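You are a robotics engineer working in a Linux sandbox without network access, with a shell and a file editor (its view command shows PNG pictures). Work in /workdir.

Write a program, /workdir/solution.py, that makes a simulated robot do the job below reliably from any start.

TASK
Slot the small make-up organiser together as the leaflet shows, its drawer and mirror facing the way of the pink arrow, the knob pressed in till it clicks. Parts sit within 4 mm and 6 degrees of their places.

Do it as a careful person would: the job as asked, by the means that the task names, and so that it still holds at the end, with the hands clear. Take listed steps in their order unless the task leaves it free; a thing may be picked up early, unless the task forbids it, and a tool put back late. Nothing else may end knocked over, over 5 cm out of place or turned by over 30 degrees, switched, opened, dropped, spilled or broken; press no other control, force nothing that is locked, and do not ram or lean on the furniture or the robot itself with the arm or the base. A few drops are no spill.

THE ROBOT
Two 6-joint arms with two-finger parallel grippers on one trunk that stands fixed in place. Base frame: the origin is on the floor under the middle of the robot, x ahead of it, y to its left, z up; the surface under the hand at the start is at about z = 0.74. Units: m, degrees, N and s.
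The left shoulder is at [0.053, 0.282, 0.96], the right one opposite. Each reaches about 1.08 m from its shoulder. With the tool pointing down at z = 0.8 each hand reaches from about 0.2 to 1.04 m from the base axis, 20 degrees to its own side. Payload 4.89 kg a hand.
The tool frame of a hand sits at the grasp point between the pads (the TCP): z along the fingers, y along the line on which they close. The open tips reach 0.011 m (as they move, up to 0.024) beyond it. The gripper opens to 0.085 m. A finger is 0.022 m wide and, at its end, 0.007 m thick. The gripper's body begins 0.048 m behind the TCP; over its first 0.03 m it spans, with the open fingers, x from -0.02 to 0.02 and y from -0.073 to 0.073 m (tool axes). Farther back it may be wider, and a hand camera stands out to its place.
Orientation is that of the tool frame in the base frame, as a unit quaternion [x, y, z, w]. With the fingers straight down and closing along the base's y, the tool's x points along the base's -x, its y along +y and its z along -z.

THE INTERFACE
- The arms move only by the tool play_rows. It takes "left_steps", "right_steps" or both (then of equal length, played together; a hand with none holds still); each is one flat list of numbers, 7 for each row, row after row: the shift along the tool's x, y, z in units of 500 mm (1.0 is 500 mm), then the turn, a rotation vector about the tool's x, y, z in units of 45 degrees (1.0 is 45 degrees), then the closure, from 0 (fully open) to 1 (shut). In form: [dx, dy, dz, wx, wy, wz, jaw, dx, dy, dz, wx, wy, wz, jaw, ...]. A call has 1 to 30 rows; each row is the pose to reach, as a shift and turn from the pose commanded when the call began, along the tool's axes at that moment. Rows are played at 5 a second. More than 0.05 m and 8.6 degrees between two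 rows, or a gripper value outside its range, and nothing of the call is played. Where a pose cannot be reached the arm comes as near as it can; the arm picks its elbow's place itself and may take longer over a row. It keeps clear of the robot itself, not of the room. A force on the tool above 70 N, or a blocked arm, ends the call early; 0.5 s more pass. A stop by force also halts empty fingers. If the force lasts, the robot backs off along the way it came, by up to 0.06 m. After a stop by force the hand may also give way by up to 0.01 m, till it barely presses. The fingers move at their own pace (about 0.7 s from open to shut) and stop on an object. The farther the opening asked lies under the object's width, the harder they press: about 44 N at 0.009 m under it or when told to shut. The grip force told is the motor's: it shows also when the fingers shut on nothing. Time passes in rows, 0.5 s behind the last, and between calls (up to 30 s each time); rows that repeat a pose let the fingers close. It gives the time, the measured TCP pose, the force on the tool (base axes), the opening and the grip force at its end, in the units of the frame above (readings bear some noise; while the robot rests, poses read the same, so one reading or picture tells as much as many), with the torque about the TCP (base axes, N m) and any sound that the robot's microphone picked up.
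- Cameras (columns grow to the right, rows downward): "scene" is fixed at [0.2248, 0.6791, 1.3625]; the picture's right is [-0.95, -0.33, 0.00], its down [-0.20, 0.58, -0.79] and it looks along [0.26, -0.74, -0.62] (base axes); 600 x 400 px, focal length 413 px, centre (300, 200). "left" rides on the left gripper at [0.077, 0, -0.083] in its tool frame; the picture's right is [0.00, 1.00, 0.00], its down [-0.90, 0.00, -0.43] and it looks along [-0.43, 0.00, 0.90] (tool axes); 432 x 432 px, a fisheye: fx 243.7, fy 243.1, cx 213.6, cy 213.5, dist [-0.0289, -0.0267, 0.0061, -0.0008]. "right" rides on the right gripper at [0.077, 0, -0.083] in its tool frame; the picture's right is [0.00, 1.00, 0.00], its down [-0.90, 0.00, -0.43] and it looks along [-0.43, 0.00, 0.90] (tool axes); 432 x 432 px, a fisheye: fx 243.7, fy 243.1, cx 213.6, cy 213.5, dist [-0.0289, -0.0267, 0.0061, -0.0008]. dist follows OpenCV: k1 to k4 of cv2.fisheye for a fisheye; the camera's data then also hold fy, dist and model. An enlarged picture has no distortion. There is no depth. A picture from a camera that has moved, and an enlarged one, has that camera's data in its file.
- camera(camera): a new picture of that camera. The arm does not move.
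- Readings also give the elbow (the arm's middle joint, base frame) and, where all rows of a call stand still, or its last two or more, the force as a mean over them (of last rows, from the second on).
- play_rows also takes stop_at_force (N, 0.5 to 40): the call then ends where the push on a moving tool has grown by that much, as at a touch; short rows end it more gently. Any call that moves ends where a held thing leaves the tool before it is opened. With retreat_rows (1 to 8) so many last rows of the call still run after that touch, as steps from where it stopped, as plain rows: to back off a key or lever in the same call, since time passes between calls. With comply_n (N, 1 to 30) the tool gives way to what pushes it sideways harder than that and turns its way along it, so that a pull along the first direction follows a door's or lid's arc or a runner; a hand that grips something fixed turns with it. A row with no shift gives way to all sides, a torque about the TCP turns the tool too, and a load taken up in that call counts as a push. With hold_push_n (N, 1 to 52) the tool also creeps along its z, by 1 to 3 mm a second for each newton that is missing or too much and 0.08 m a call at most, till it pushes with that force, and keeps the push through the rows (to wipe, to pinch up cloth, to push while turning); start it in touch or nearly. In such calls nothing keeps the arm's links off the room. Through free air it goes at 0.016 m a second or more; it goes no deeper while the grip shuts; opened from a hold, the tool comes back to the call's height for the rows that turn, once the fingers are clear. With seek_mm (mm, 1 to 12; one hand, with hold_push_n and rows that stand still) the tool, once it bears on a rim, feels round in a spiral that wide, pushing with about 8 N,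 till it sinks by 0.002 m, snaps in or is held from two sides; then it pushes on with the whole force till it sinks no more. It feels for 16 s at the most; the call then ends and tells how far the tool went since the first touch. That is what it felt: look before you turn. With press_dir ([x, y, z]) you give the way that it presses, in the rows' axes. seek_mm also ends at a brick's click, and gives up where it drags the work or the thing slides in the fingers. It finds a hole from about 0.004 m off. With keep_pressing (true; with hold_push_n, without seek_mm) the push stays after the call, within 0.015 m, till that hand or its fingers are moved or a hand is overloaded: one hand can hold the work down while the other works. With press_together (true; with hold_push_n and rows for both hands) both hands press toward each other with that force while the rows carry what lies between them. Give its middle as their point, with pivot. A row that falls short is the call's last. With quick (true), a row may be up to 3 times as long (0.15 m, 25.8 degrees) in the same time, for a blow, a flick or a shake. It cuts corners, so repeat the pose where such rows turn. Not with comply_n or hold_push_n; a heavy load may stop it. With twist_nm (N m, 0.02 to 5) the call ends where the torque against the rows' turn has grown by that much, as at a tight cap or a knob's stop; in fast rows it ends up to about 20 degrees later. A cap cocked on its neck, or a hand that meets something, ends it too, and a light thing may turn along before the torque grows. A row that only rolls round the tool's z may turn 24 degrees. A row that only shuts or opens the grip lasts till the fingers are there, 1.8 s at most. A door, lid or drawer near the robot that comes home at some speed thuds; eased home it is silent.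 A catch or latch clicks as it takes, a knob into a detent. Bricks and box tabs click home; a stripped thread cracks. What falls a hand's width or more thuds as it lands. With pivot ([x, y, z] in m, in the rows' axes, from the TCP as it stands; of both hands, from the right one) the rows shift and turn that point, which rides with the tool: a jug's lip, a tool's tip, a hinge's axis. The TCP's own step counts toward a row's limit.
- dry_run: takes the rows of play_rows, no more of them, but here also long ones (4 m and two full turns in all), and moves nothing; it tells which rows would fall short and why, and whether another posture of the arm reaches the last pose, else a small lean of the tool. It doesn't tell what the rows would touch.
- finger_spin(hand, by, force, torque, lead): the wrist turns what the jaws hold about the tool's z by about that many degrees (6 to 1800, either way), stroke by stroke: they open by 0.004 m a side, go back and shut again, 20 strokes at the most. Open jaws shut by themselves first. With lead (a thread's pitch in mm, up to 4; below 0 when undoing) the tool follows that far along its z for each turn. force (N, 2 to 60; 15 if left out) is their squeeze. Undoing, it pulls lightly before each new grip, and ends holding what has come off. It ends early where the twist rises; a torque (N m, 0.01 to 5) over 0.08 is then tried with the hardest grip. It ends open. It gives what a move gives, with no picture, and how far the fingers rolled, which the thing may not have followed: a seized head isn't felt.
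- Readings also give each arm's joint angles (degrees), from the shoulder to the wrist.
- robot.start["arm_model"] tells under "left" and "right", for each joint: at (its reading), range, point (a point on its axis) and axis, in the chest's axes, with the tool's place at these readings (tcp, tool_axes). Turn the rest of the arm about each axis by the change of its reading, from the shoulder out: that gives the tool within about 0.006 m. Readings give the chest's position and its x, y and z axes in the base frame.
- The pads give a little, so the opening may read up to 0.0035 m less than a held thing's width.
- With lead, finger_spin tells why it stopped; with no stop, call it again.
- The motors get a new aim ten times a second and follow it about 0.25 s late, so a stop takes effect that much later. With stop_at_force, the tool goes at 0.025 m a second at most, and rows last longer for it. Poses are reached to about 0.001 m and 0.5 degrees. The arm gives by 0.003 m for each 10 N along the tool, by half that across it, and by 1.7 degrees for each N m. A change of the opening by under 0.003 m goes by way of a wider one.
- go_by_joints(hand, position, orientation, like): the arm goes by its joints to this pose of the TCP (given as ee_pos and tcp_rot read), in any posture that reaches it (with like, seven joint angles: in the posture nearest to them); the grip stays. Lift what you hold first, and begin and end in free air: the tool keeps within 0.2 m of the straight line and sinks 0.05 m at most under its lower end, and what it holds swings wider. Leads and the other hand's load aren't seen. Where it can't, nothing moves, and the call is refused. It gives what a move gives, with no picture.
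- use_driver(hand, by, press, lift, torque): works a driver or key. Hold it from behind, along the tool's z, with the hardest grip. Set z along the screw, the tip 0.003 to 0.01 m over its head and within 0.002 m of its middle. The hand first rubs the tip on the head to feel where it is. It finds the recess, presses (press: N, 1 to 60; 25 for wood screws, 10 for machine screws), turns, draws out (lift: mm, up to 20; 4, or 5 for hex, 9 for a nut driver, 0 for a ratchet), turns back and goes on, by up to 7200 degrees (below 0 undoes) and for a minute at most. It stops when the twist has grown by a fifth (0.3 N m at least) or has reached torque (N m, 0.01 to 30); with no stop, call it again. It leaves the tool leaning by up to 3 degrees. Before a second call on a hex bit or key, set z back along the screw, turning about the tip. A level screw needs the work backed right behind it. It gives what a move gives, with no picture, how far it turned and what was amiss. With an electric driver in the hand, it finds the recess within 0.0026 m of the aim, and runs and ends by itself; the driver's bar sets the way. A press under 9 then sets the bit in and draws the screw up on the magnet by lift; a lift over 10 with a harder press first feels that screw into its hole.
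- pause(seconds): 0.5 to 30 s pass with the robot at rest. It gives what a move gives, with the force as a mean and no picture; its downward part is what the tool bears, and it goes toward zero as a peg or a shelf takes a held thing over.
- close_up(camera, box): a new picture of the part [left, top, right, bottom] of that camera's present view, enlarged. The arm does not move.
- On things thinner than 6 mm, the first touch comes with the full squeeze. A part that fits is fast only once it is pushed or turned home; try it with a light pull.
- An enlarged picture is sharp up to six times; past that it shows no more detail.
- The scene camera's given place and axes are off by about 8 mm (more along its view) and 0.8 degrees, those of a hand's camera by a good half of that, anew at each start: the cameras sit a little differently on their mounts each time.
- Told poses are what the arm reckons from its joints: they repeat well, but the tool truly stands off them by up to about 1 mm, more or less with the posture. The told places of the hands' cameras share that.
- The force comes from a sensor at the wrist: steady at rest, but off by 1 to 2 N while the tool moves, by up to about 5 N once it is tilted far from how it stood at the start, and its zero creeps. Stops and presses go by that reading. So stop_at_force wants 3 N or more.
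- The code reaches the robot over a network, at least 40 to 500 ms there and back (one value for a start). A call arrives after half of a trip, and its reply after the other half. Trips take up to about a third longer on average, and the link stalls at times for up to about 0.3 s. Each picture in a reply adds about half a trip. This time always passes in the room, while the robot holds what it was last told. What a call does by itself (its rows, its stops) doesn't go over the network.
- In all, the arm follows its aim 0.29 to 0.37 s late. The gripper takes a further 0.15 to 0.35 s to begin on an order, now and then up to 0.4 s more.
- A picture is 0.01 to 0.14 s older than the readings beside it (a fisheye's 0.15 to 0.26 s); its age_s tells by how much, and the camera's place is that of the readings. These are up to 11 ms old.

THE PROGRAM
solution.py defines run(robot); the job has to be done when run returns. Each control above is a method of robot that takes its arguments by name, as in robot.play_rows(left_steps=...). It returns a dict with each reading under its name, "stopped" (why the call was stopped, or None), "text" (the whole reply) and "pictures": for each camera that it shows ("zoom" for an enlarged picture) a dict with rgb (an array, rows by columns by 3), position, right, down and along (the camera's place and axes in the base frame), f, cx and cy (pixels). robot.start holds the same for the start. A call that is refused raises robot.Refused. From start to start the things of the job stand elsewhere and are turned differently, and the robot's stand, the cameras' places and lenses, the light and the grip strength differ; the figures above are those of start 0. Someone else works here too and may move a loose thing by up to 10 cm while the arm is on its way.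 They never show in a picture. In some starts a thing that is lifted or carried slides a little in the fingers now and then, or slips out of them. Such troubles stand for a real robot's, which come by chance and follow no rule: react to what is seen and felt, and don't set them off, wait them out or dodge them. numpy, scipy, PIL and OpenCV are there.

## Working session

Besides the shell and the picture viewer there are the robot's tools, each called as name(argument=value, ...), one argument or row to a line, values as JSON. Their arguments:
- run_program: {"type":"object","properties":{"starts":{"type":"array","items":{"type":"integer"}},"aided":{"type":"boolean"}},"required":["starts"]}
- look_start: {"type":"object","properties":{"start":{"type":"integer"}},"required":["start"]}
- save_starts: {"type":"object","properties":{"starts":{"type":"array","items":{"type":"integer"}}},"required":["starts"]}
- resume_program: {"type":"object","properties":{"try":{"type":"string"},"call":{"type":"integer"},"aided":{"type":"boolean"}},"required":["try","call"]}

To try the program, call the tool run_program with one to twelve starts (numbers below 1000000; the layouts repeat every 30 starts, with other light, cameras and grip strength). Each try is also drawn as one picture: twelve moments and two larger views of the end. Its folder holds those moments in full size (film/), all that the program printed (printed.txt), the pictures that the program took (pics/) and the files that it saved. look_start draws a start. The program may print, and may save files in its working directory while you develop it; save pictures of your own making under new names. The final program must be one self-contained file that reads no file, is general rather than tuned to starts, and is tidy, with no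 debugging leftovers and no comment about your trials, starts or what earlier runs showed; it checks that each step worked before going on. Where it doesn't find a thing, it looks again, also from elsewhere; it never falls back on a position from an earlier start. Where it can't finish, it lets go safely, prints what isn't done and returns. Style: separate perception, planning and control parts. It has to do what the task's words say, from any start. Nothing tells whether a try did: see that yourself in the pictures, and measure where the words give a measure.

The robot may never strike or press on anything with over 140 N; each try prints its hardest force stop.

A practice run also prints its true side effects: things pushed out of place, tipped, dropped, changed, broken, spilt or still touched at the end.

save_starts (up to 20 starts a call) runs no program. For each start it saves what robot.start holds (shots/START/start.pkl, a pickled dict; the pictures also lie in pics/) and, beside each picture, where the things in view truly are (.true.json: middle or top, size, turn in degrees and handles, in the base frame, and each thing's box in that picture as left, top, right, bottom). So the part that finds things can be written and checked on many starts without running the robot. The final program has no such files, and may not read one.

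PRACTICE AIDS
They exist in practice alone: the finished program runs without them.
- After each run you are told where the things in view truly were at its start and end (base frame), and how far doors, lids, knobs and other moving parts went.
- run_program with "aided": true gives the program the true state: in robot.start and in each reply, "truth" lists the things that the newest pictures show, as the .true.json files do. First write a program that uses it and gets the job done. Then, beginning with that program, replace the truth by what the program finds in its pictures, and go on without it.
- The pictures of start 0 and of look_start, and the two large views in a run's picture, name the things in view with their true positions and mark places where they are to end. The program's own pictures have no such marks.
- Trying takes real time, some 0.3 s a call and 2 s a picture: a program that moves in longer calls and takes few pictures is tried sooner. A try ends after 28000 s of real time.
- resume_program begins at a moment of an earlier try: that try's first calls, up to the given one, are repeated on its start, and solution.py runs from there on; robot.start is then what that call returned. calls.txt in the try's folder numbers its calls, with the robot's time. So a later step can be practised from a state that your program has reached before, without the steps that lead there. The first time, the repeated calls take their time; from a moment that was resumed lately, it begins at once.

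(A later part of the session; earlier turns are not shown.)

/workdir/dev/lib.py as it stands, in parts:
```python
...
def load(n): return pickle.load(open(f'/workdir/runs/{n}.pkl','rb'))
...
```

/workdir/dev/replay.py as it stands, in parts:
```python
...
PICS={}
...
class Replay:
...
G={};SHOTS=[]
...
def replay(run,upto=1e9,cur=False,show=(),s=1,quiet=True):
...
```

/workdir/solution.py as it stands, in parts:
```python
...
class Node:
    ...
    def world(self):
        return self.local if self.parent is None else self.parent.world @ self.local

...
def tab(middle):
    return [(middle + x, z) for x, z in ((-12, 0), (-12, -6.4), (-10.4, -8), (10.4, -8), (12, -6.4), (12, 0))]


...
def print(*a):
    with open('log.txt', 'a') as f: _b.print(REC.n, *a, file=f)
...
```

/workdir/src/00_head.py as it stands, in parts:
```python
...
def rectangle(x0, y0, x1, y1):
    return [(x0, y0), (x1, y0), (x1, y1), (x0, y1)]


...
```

```bash
cd /workdir && ls runs pics | head -100 && cat runs/011_start15/log.txt | cut -c1-220 | head -120; nproc; free -g
```

```text
pics:
m.png
m2.png
sc0.png
sc1.png
sc2.png

runs:
002_start1
004_start0
005_start0
006_start0
007_start13
007_start15
007_start22
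007_start26
007_start27
007_start4
007_start7
007_start9
008_start0
009_start0
009_start13
009_start22
009_start26
010_start0
010_start13
011_start13
011_start15
011_start22
011_start9
4 search floor 0.89 0.49 [399.2 43.1 750.0 yaw -89.9 tilt 0.0]
6 search floor 0.89 0.5 [402.8 36.1 750.0 yaw -89.7 tilt 0.0]
9 search floor 0.9 0.83 [396.5 42.5 750.0 yaw -89.8 tilt 0.0]
16 mount [-5.82  0.86 -4.72 -0.28  0.34  0.01  3.45  2.99 -0.    0.06] 0.94
24 mount [  2.65  -0.28 -10.8    0.1   -0.16   0.04   1.32  -0.65   0.    -0.02] 2.92
27 search wide rack 0.56 0.87 [522.5 274.1 740.0 yaw -78.0 tilt 0.0]
29 search cover 0.83 0.8 [283.6 275.3 740.0 yaw 131.7 tilt 0.0]
32 search narrow rack 0.78 0.9 [499.4 -163.2 740.0 yaw -88.6 tilt 0.0]
34 search long rack 0.78 0.92 [568.4 29.5 740.0 yaw -114.0 tilt 0.0]
36 search drawer 0.52 0.72 [321.0 -153.6 740.0 yaw -100.6 tilt 0.0]
38 search knob holder 0.9 0.87 [276.0 -25.2 740.0 yaw -0.2 tilt 0.0]
39 spot 0.73 [504.4 75.3 754.0 yaw 71.0 tilt 0.0]
40 spot 0.8 [504.4 72.3 754.0 yaw 29.0 tilt 0.0]
40 == checkpoint call 40 t=57.3 survey
41 {'stopped': None, 'text': 'every row is in reach', 'every row is in reach': '', 'pictures': {}}
42 {'stopped': None, 'text': "right hand would fall short: row 2 (row 2: the arm would meet the robot's body; short by 0.04 m and 0.0 degrees; no clear posture reaches the last pose from here)", 'right hand would fall sh
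43 {'stopped': None, 'text': 'every row is in reach', 'every row is in reach': '', 'pictures': {}}
48 --- first tall wall left
50 track wide rack 0.89 [-0.74 -0.33 -0.11]
50 in rack 0.91 [ 0.03  0.04  0.    0.03 -0.    0.01]
53 grip 0.0049 [ 0.3 -0.2  0.7] [-0.25  0.33 -0.49  0.1   0.09 -0.03]
57 measure [0.74, 0.89, 0.87, 0.92] floor [ 0.31  0.01 -0.17 -0.  ] part [-0.41 -0.13  0.13  0.05 -0.18 -0.  ]
59 down [ 0.19  0.   10.77 -0.18  0.05 -0.19] -> [ 0.09 -0.6   0.77 -0.18  0.05 -0.19] True [ 0.1 -0.4  0.8]
63 measure [0.79, 0.86, 0.79, 0.85] floor [ 0.81 -0.25 -0.22 -0.09] part [ 0.07  0.17  0.71 -0.07  0.04 -0.15]
63 == checkpoint call 63 t=98.6 first tall wall
63 --- second tall wall left
65 track wide rack 0.93 [-0.22 -0.21  0.06]
65 in rack 0.92 [-0.04  0.06  0.   -0.04  0.    0.05]
68 grip 0.0049 [-0.5 -0.4  0.5] [-0.37  0.02 -0.29 -0.04  0.    0.07]
72 measure [0.81, 0.84, 0.88, 0.91] floor [ 0.18  0.4  -0.32  0.09] part [-0.42 -0.16  0.09  0.04 -0.28 -0.01]
74 down [ 0.18  0.02 10.65  0.17 -0.17 -0.09] -> [-0.41 -0.08  0.97  0.06  0.18  0.02] True [0.  0.2 1.5]
78 measure [0.8, 0.83, 0.88, 0.88] floor [ 0.28 -0.59  0.12  0.02] part [ 0.19 -0.12  0.8  -0.03  0.11 -0.1 ]
78 == checkpoint call 78 t=122.6 second tall wall
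78 --- first low side left
80 track wide rack 0.91 [ 0.35  0.29 -0.02]
80 in rack 0.95 [-0.01 -0.11  0.    0.04 -0.   -0.  ]
83 grip 0.0049 [-0.4  0.2  0.5] [-0.27  0.05  0.61  0.08 -0.32 -0.01]
87 measure [0.86, 0.85, 0.79, 0.96] floor [-0.07  0.57 -0.66 -0.1 ] part [-0.75 -0.19  0.48 -0.07  0.17 -0.03]
89 down [-0.53 -0.25 11.04 -0.08  0.18  0.09] -> [ 0.5   0.14  0.67 -0.08  0.06  0.09] True [-0.1  0.   0.7]
93 measure [0.85, 0.77, 0.92, 0.91] floor [ 0.45 -0.   -0.48  0.09] part [ 0.24  0.16  0.82 -0.14  0.1  -0.07]
93 == checkpoint call 93 t=148.7 first low side
93 --- second low side left
95 track wide rack 0.93 [ 0.09 -0.23  0.04]
95 in rack 0.95 [-0.11 -0.04  0.   -0.02  0.   -0.02]
98 grip 0.0049 [0.3 0.3 0.5] [-0.07 -0.15 -0.09  0.13  0.18  0.02]
102 measure [0.92, 0.79, 0.82, 0.93] floor [-0.16  0.15 -0.32  0.07] part [-0.17 -0.28  0.19  0.06 -0.38 -0.16]
104 down [ 0.34 -0.02 11.1  -0.28 -0.02 -0.09] -> [-0.06 -0.12  0.7  -0.28 -0.02 -0.09] True [-0.1 -0.2  1.2]
108 measure [0.72, 0.79, 0.96, 0.9] floor [ 0.32 -0.17 -0.08  0.01] part [-0.11 -0.25  0.56 -0.26  0.   -0.11]
108 == checkpoint call 108 t=172.7 second low side
108 --- first divider right
111 track narrow rack 0.9 [-0.96  0.54  0.11]
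111 in rack 0.94 [-0.03 -0.94  0.   -0.68 -0.    0.14]
114 grip 0.0049 [0.5 0.1 0.5] [-0.11 -0.2  -0.5   0.12 -0.09 -0.25]
118 measure [0.87, 0.8, 0.96, 0.81] floor [-2.2   0.58 -0.58  0.04] part [ 0.43  0.07 -0.22  0.08 -0.44 -0.13]
120 down [ 0.19  0.02 89.65 -0.2  -0.12 -0.05] -> [-0.55  0.36  1.05  0.29  0.04 -0.05] True [ 0.5 -0.7  0.6]
124 measure [0.9, 0.84, 0.87, 0.96] floor [-0.48 -0.21 -0.23 -0.18] part [-0.12  0.21  0.82 -0.06  0.04  0.02]
124 == checkpoint call 124 t=208.3 first divider
124 --- second divider right
126 track narrow rack 0.92 [-0.24 -0.92  0.05]
126 in rack 0.95 [-0.3  -0.08  0.   -0.04 -0.   -0.  ]
129 grip 0.0049 [ 0.9 -0.1 -0.2] [ 0.46  0.32  0.41 -0.28 -0.17  0.15]
133 measure [0.78, 0.76, 0.95, 0.86] floor [ 0.25  0.72 -0.44  0.02] part [ 0.26  0.05  0.87  0.1  -0.65 -0.11]
135 down [-0.11  0.24 88.84 -0.06 -0.27  0.14] -> [-0.14 -0.8   1.05 -0.14  0.13  0.14] True [ 1.  -0.4  0.2]
139 measure [0.75, 0.78, 0.94, 0.93] floor [ 0.04 -0.32 -0.36 -0.01] part [-0.08  0.22  1.09  0.11 -0.16  0.22]
139 == checkpoint call 139 t=236.8 second divider
139 --- first pocket front right
141 track narrow rack 0.9 [ 0.15 -0.13 -0.02]
141 in rack 1.0 [-0.18 -0.53  0.   -0.65 -0.    0.04]
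144 grip 0.0049 [0.5 0.1 1.1] [-0.26 -0.23 -0.6  -0.08 -0.09 -0.16]
148 measure [0.87, 0.8, 0.89, 0.83] floor [ 0.08 -0.4  -0.03  0.05] part [ 0.68 -0.06  0.45  0.   -0.28 -0.06]
150 down [-0.07  0.58 67.55  0.12 -0.08 -0.09] -> [-0.01 -0.07  1.05  0.12 -0.08 -0.09] True [ 0.8 -0.1  0.6]
154 measure [0.8, 0.79, 0.84, 0.95] floor [-0.09 -0.16 -0.11 -0.05] part [ 0.06 -0.04  0.7  -0.08 -0.01 -0.01]
154 == checkpoint call 154 t=264.3 first pocket front
154 --- second pocket front right
156 track narrow rack 0.81 [ 0.32 -0.5  -0.02]
156 in rack 0.99 [-0.31 -0.95  0.   -0.92 -0.    0.07]
159 grip 0.0049 [1.3 0.3 0.7] [ 0.   -0.4   0.6   0.11  0.31 -0.15]
163 measure [0.71, 0.79, 0.96, 0.94] floor [ 0.07  0.24 -0.1   0.  ] part [ 0.2  -0.06  1.44  0.03  0.   -0.11]
165 down [ 0.52  0.32 66.27 -0.01 -0.   -0.08] -> [-0.38  0.58  8.27 -0.01 -0.   -0.08] True [ 0.5 -0.3 -0.1]
168 measure [0.79, 0.79, 0.96, 0.8] floor [ 0.17  0.21 -0.32  0.01] part [-0.17  0.01 -0.01 -0.03  0.01 -0.08]
170 down [ 0.76  0.01 67.39 -0.03  0.   -0.17] -> [-0.02 -0.03  1.49 -0.03  0.   -0.17] True [0.3 0.3 1.1]
174 measure [0.83, 0.83, 0.95, 0.91] floor [-0.    0.13 -0.15 -0.14] part [ 0.11  0.3   0.5   0.29 -0.24  0.16]
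174 == checkpoint call 174 t=300.6 second pocket front
174 --- back right
176 track long rack 0.84 [-0.75 -0.96  0.05]
176 in rack 0.87 [ 0.12 -0.12  0.   -0.09 -0.    0.  ]
179 grip 0.0049 [0.6 0.  0.7] [ 0.04 -0.37  0.01  0.19  0.06  0.05]
183 measure [0.9, 0.7, 0.91, 0.96] floor [ 0.24 -0.14  0.19  0.1 ] part [ 0.8  -0.14  1.13 -0.03 -0.16 -0.12]
185 down [ 0.09 -0.2  81.49 -0.14 -0.23 -0.22] -> [-0.06 -0.32  1.59 -0.06  0.17  0.18] True [ 0.2 -1.   0.4]
189 measure [0.91, 0.69, 0.95, 0.93] floor [-0.35 -0.29  0.06  0.09] part [ 0.26  0.09  0.67 -0.03  0.08 -0.01]
189 == checkpoint call 189 t=328.4 back
189 --- drawer right
191 track drawer 0.78 [ 1.06  0.89 -0.11]
194 grip 0.0049 [0.  0.4 1. ] [-0.5   0.25  0.11  0.03  0.32 -0.22]
198 measure [0.84, 0.63, 0.82, 0.8] floor [ 0.14  0.11 -0.06  0.17] part [ 1.04 -0.14  1.25  0.07 -0.42 -0.07]
201 down [  0.65   0.87 143.36   0.23  -0.23  -0.27] -> [ 0.12 -0.44  1.49  0.07 -0.07 -0.11] True [0.6 0.  0.7]
205 measure [0.7, 0.69, 0.69, 0.45] floor [-0.26 -0.16 -0.35  0.03] part [-0.77 -0.24  1.21  0.09  0.42  0.27]
205 == checkpoint call 205 t=361.6 drawer
205 --- cover left
208 track cover 0.85 [-0.61 -0.57 -0.11]
210   ! t=375.7 left hand out of reach, approached as far as the arm can: row 7 (row 7: the arm would meet the robot's body; short by 0.003 m and 0.0 degrees)
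210 Traceback (most recent call last):
  File "solution.py", line 1194, in run
    try: main(REC, restore(REC) if RESUME else Job(REC))
         ~~~~^^^^^^^^^^^^^^^^^^^^^^^^^^^^^^^^^^^^^^^^^^^
  File "solution.py", line 1212, in main
    job.insert(h,part,job.pick(h,part));job.done.append(part);checkpoint(job,part.name)
                      ~~~~~~~~^^^^^^^^
  File "solution.py", line 1097, in pick
    if not hand.move(tool, step=0.005, stop_at_force=6):
           ~~~~~~~~~^^^^^^^^^^^^^^^^^^^^^^^^^^^^^^^^^^^
  File "solution.py", line 908, in move
    raise Trouble(f"the {self.side} arm did not get where it was sent")
<run_path>.Trouble: the left arm did not get where it was sent

210 == end call 210 t=375.7 real 605 cpu 21
2
               total        used        free      shared  buff/cache   available
Mem:               3           0           3           0           0           3
Swap:              0           0           0
```

View /workdir/start0/pics/000_scene.png

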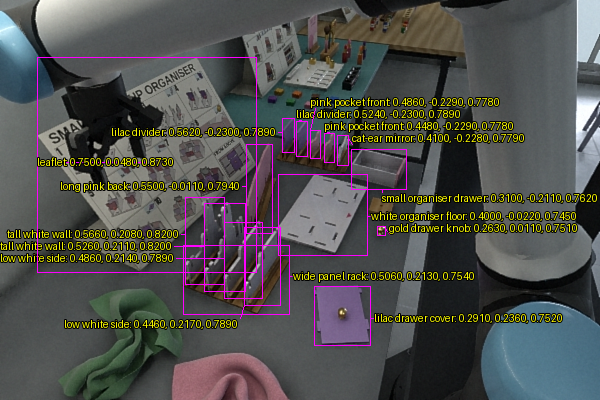

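```bash
cd /workdir && cat > dev/dump.py <<'EOF'
"""dump.py RUN... : store the views and states round every measure/track/search of a recorded try"""
import sys
src=open('/workdir/dev/replay.py').read().split("if __name__")[0];exec(src)
for run in sys.argv[1:]:
    G.clear();PICS.clear();exec(open(f'/workdir/runs/{run}/solution.py').read(),G);G['print']=lambda *a,**k:None
    out=[];views=[]
    H=G['Hand'];J=G['Job']
    for nm in ('close_up','picture'):
        def w(s,*a,_f=getattr(H,nm),**k):
            v=_f(s,*a,**k);views.append((v.lens,v.camera.world.copy(),s.side));return v
        setattr(H,nm,w)
    for nm in ('measure','track','search'):
        def w(s,hand,node,*a,_f=getattr(J,nm),_n=nm,**k):
            i=len(views);b=G['_state'](s);tools={h.side:(h.tool.local,h.opening) for h in s.hands};r=_f(s,hand,node,*a,**k)
            out.append(dict(kind=_n,call=G['REC'].n,hand=hand.side,name=node.name,before=b['things'],after=G['_state'](s)['things'],tools=tools,views=views[i:],calibrated=s.calibrated,grey=hand.grey));return r
        setattr(J,nm,w)
    try: G['run'](Replay(run,1e9))
    except Stop: pass
    pickle.dump(out,open(f'/workdir/runs/{run}/dump.pkl','wb'));print(run,len(out))
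EOF
time python3 dev/dump.py 011_start9 011_start13 011_start15 011_start22
python3 - <<'EOF'
import json,glob,numpy as np
print(open('/workdir/tab.py').read()[:900])
t=json.load(open(sorted(glob.glob('/workdir/shots/0/pics/*scene*.true.json'))[0]))
print(str(t)[:900])
EOF
```

```text
011_start9 35
011_start13 21
011_start15 41
011_start22 37
import json,pickle,glob,numpy as np,cv2
from collections import defaultdict
T=defaultdict(list)
ims=[]
for s in range(40):
    d=pickle.load(open(f'shots/{s}/start.pkl','rb'))
    seen={}
    for c in ['scene','left','right']:
        for t in json.load(open(f'shots/{s}/pics/000_{c}.true.json'))['things']:
            seen[(t['name'],tuple(t['centre']))]=t
    for t in seen.values(): T[t['name']].append((s,t))
    p=d['pictures']['scene']
    print(s,p['position'],p['along'],p['f'],d['left_ee_pos'],d['right_ee_pos'],d['chest position'],d['chest axes'][0])
    ims.append(p['rgb'])
for n in ['white organiser floor','long pink back','small organiser drawer','lilac drawer cover','gold drawer knob','cat-ear mirror','wide panel rack','leaflet']:
    print(n)
    for s,t in T[n]: print('  ',s,t['centre'],t['size'],t['yaw'],t['tilt'],t['foot_top_z'])
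print({k:len(v) for k,v in T.items()})
for k 
{'time_s': 0.0, 'things': [{'name': 'white organiser floor', 'centre': [0.4, -0.022, 0.745], 'size': [0.24, 0.14, 0.01], 'yaw': -94.0, 'tilt': 0, 'foot_top_z': [0.74, 0.75], 'box': [278, 174, 367, 255]}, {'name': 'low white side', 'centre': [0.446, 0.217, 0.789], 'size': [0.13, 0.005, 0.086], 'yaw': -94.0, 'tilt': 0, 'foot_top_z': [0.746, 0.832], 'box': [244, 227, 280, 305]}, {'name': 'low white side', 'centre': [0.486, 0.214, 0.789], 'size': [0.13, 0.005, 0.086], 'yaw': -94.0, 'tilt': 0, 'foot_top_z': [0.746, 0.832], 'box': [224, 222, 262, 298]}, {'name': 'tall white wall', 'centre': [0.526, 0.211, 0.82], 'size': [0.13, 0.005, 0.148], 'yaw': -94.0, 'tilt': 0, 'foot_top_z': [0.746, 0.894], 'box': [204, 203, 245, 291]}, {'name': 'tall white wall', 'centre': [0.566, 0.208, 0.82], 'size': [0.13, 0.005, 0.148], 'yaw': -94.0, 'tilt': 0, 'foot_top_z': [0.746, 0.894], 'box': [185, 197, 224, 284
real	1m10.787s
user	1m9.668s
sys	0m0.791s
```

```bash
cd /workdir && cat > dev/lay.py <<'EOF'
import json,numpy as np,cv2
def layout(s):
    seen={}
    for c in ['scene','left','right']:
        for t in json.load(open(f'/workdir/shots/{s}/pics/000_{c}.true.json'))['things']: seen[(t['name'],tuple(t['centre']))]=t
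    return list(seen.values())
if __name__=='__main__':
    ims=[]
    for s in range(30):
        im=np.full((240,300,3),60,np.uint8)
        px=lambda x,y:(150-y*300,(0.92-x)*300)
        for t in layout(s):
            c=t['centre'];a=np.radians(t['yaw']);R=np.array([[np.cos(a),-np.sin(a)],[np.sin(a),np.cos(a)]])
            P=np.array([[1,1],[1,-1],[-1,-1],[-1,1]])*np.array(t['size'][:2])/2@R.T+c[:2]
            col=(0,255,255) if 'gold' in t['name'] else (0,140,255) if 'rack' in t['name'] or 'holder' in t['name'] else (255,255,255) if 'floor' in t['name'] else (200,160,200)
            cv2.polylines(im,[np.array([px(*p) for p in P]).round().astype(np.int32)],True,col,2 if 'gold' in t['name'] else 1)
        cv2.line(im,(0,int(px(.2,0)[1])),(300,int(px(.2,0)[1])),(90,90,90))
        cv2.putText(im,str(s),(3,14),0,.5,(255,255,255));cv2.rectangle(im,(0,0),(299,239),(0,0,0));ims.append(im)
    cv2.imwrite('/workdir/pics/m.png',np.vstack([np.hstack(ims[i:i+6]) for i in range(0,30,6)]))
    print(sorted({t['name'] for s in range(30) for t in layout(s)}))
EOF
python3 dev/lay.py
```

```text
Traceback (most recent call last):
  File "/workdir/dev/lay.py", line 13, in <module>
    c=t['centre'];a=np.radians(t['yaw']);R=np.array([[np.cos(a),-np.sin(a)],[np.sin(a),np.cos(a)]])
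                               ~^^^^^^^
KeyError: 'yaw'
```

View /workdir/pics/m.png

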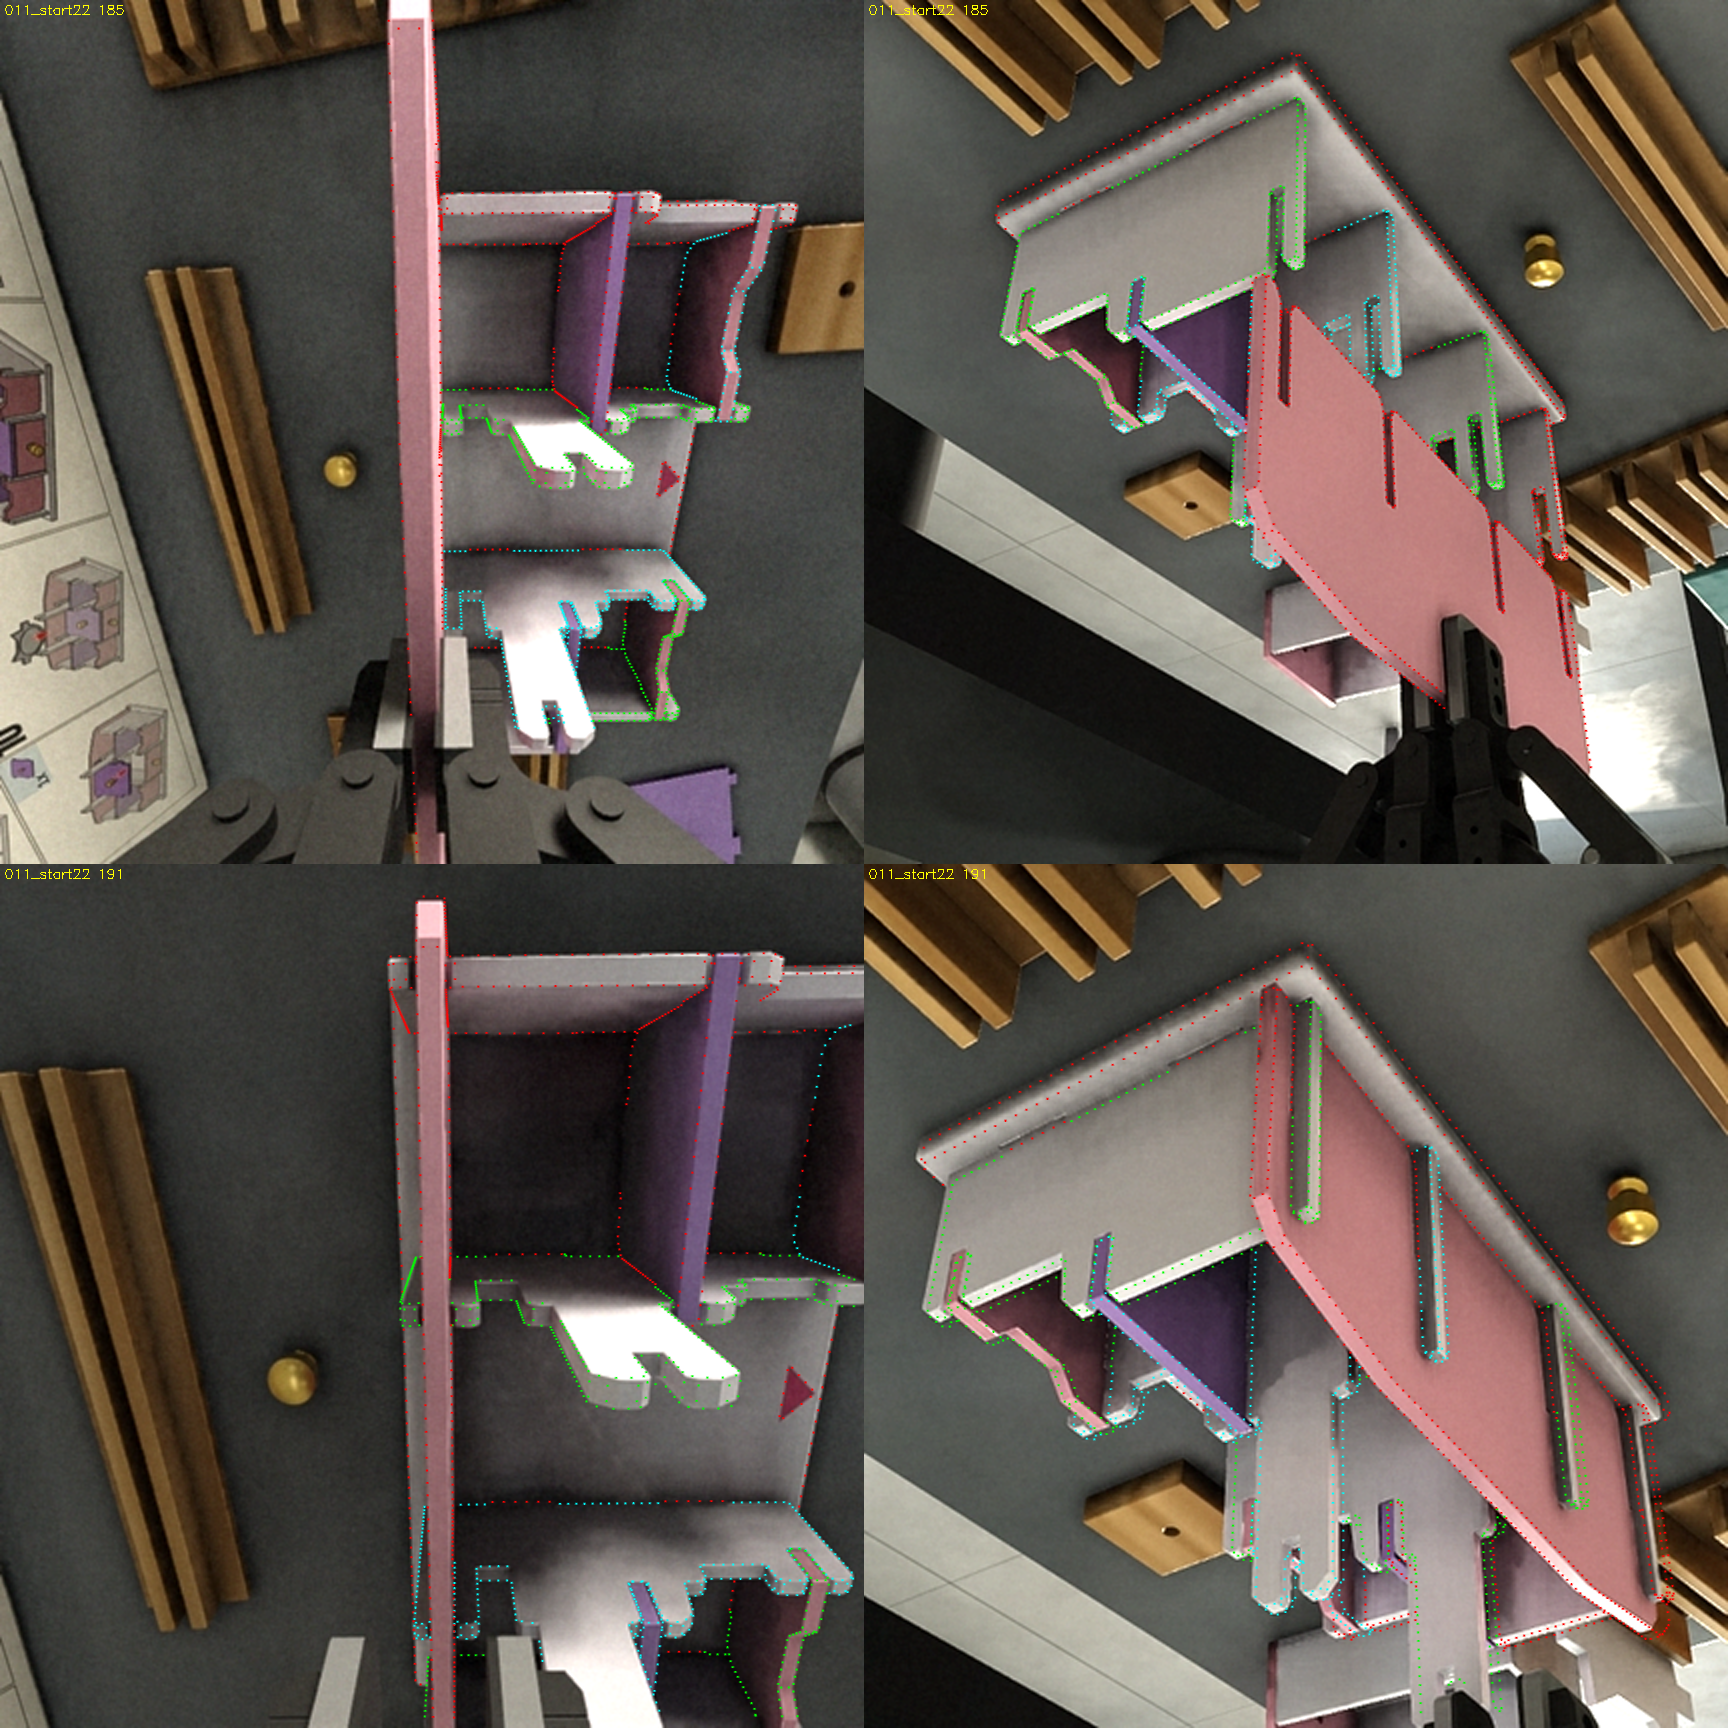

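```bash
cd /workdir && sed -i "s/t\['yaw'\]/t.get('yaw',0)/" dev/lay.py && python3 dev/lay.py
```

```text
Traceback (most recent call last):
  File "/workdir/dev/lay.py", line 14, in <module>
    P=np.array([[1,1],[1,-1],[-1,-1],[-1,1]])*np.array(t['size'][:2])/2@R.T+c[:2]
                                                       ~^^^^^^^^
KeyError: 'size'
```

```bash
cd /workdir && sed -i "s/t\['size'\]/t.get('size',[.01,.01])/" dev/lay.py && python3 dev/lay.py
```

```text
['cat-ear mirror', 'gold drawer knob', 'green eyeshadow pan', 'green muslin cloth', 'grey eyeshadow pan', 'leaflet', 'lilac divider', 'lilac drawer cover', 'long panel rack', 'long pink back', 'low white side', 'narrow panel rack', 'pink eyeshadow pan', 'pink pocket front', 'small organiser drawer', 'tall white wall', 'white organiser floor', 'wide panel rack']
```

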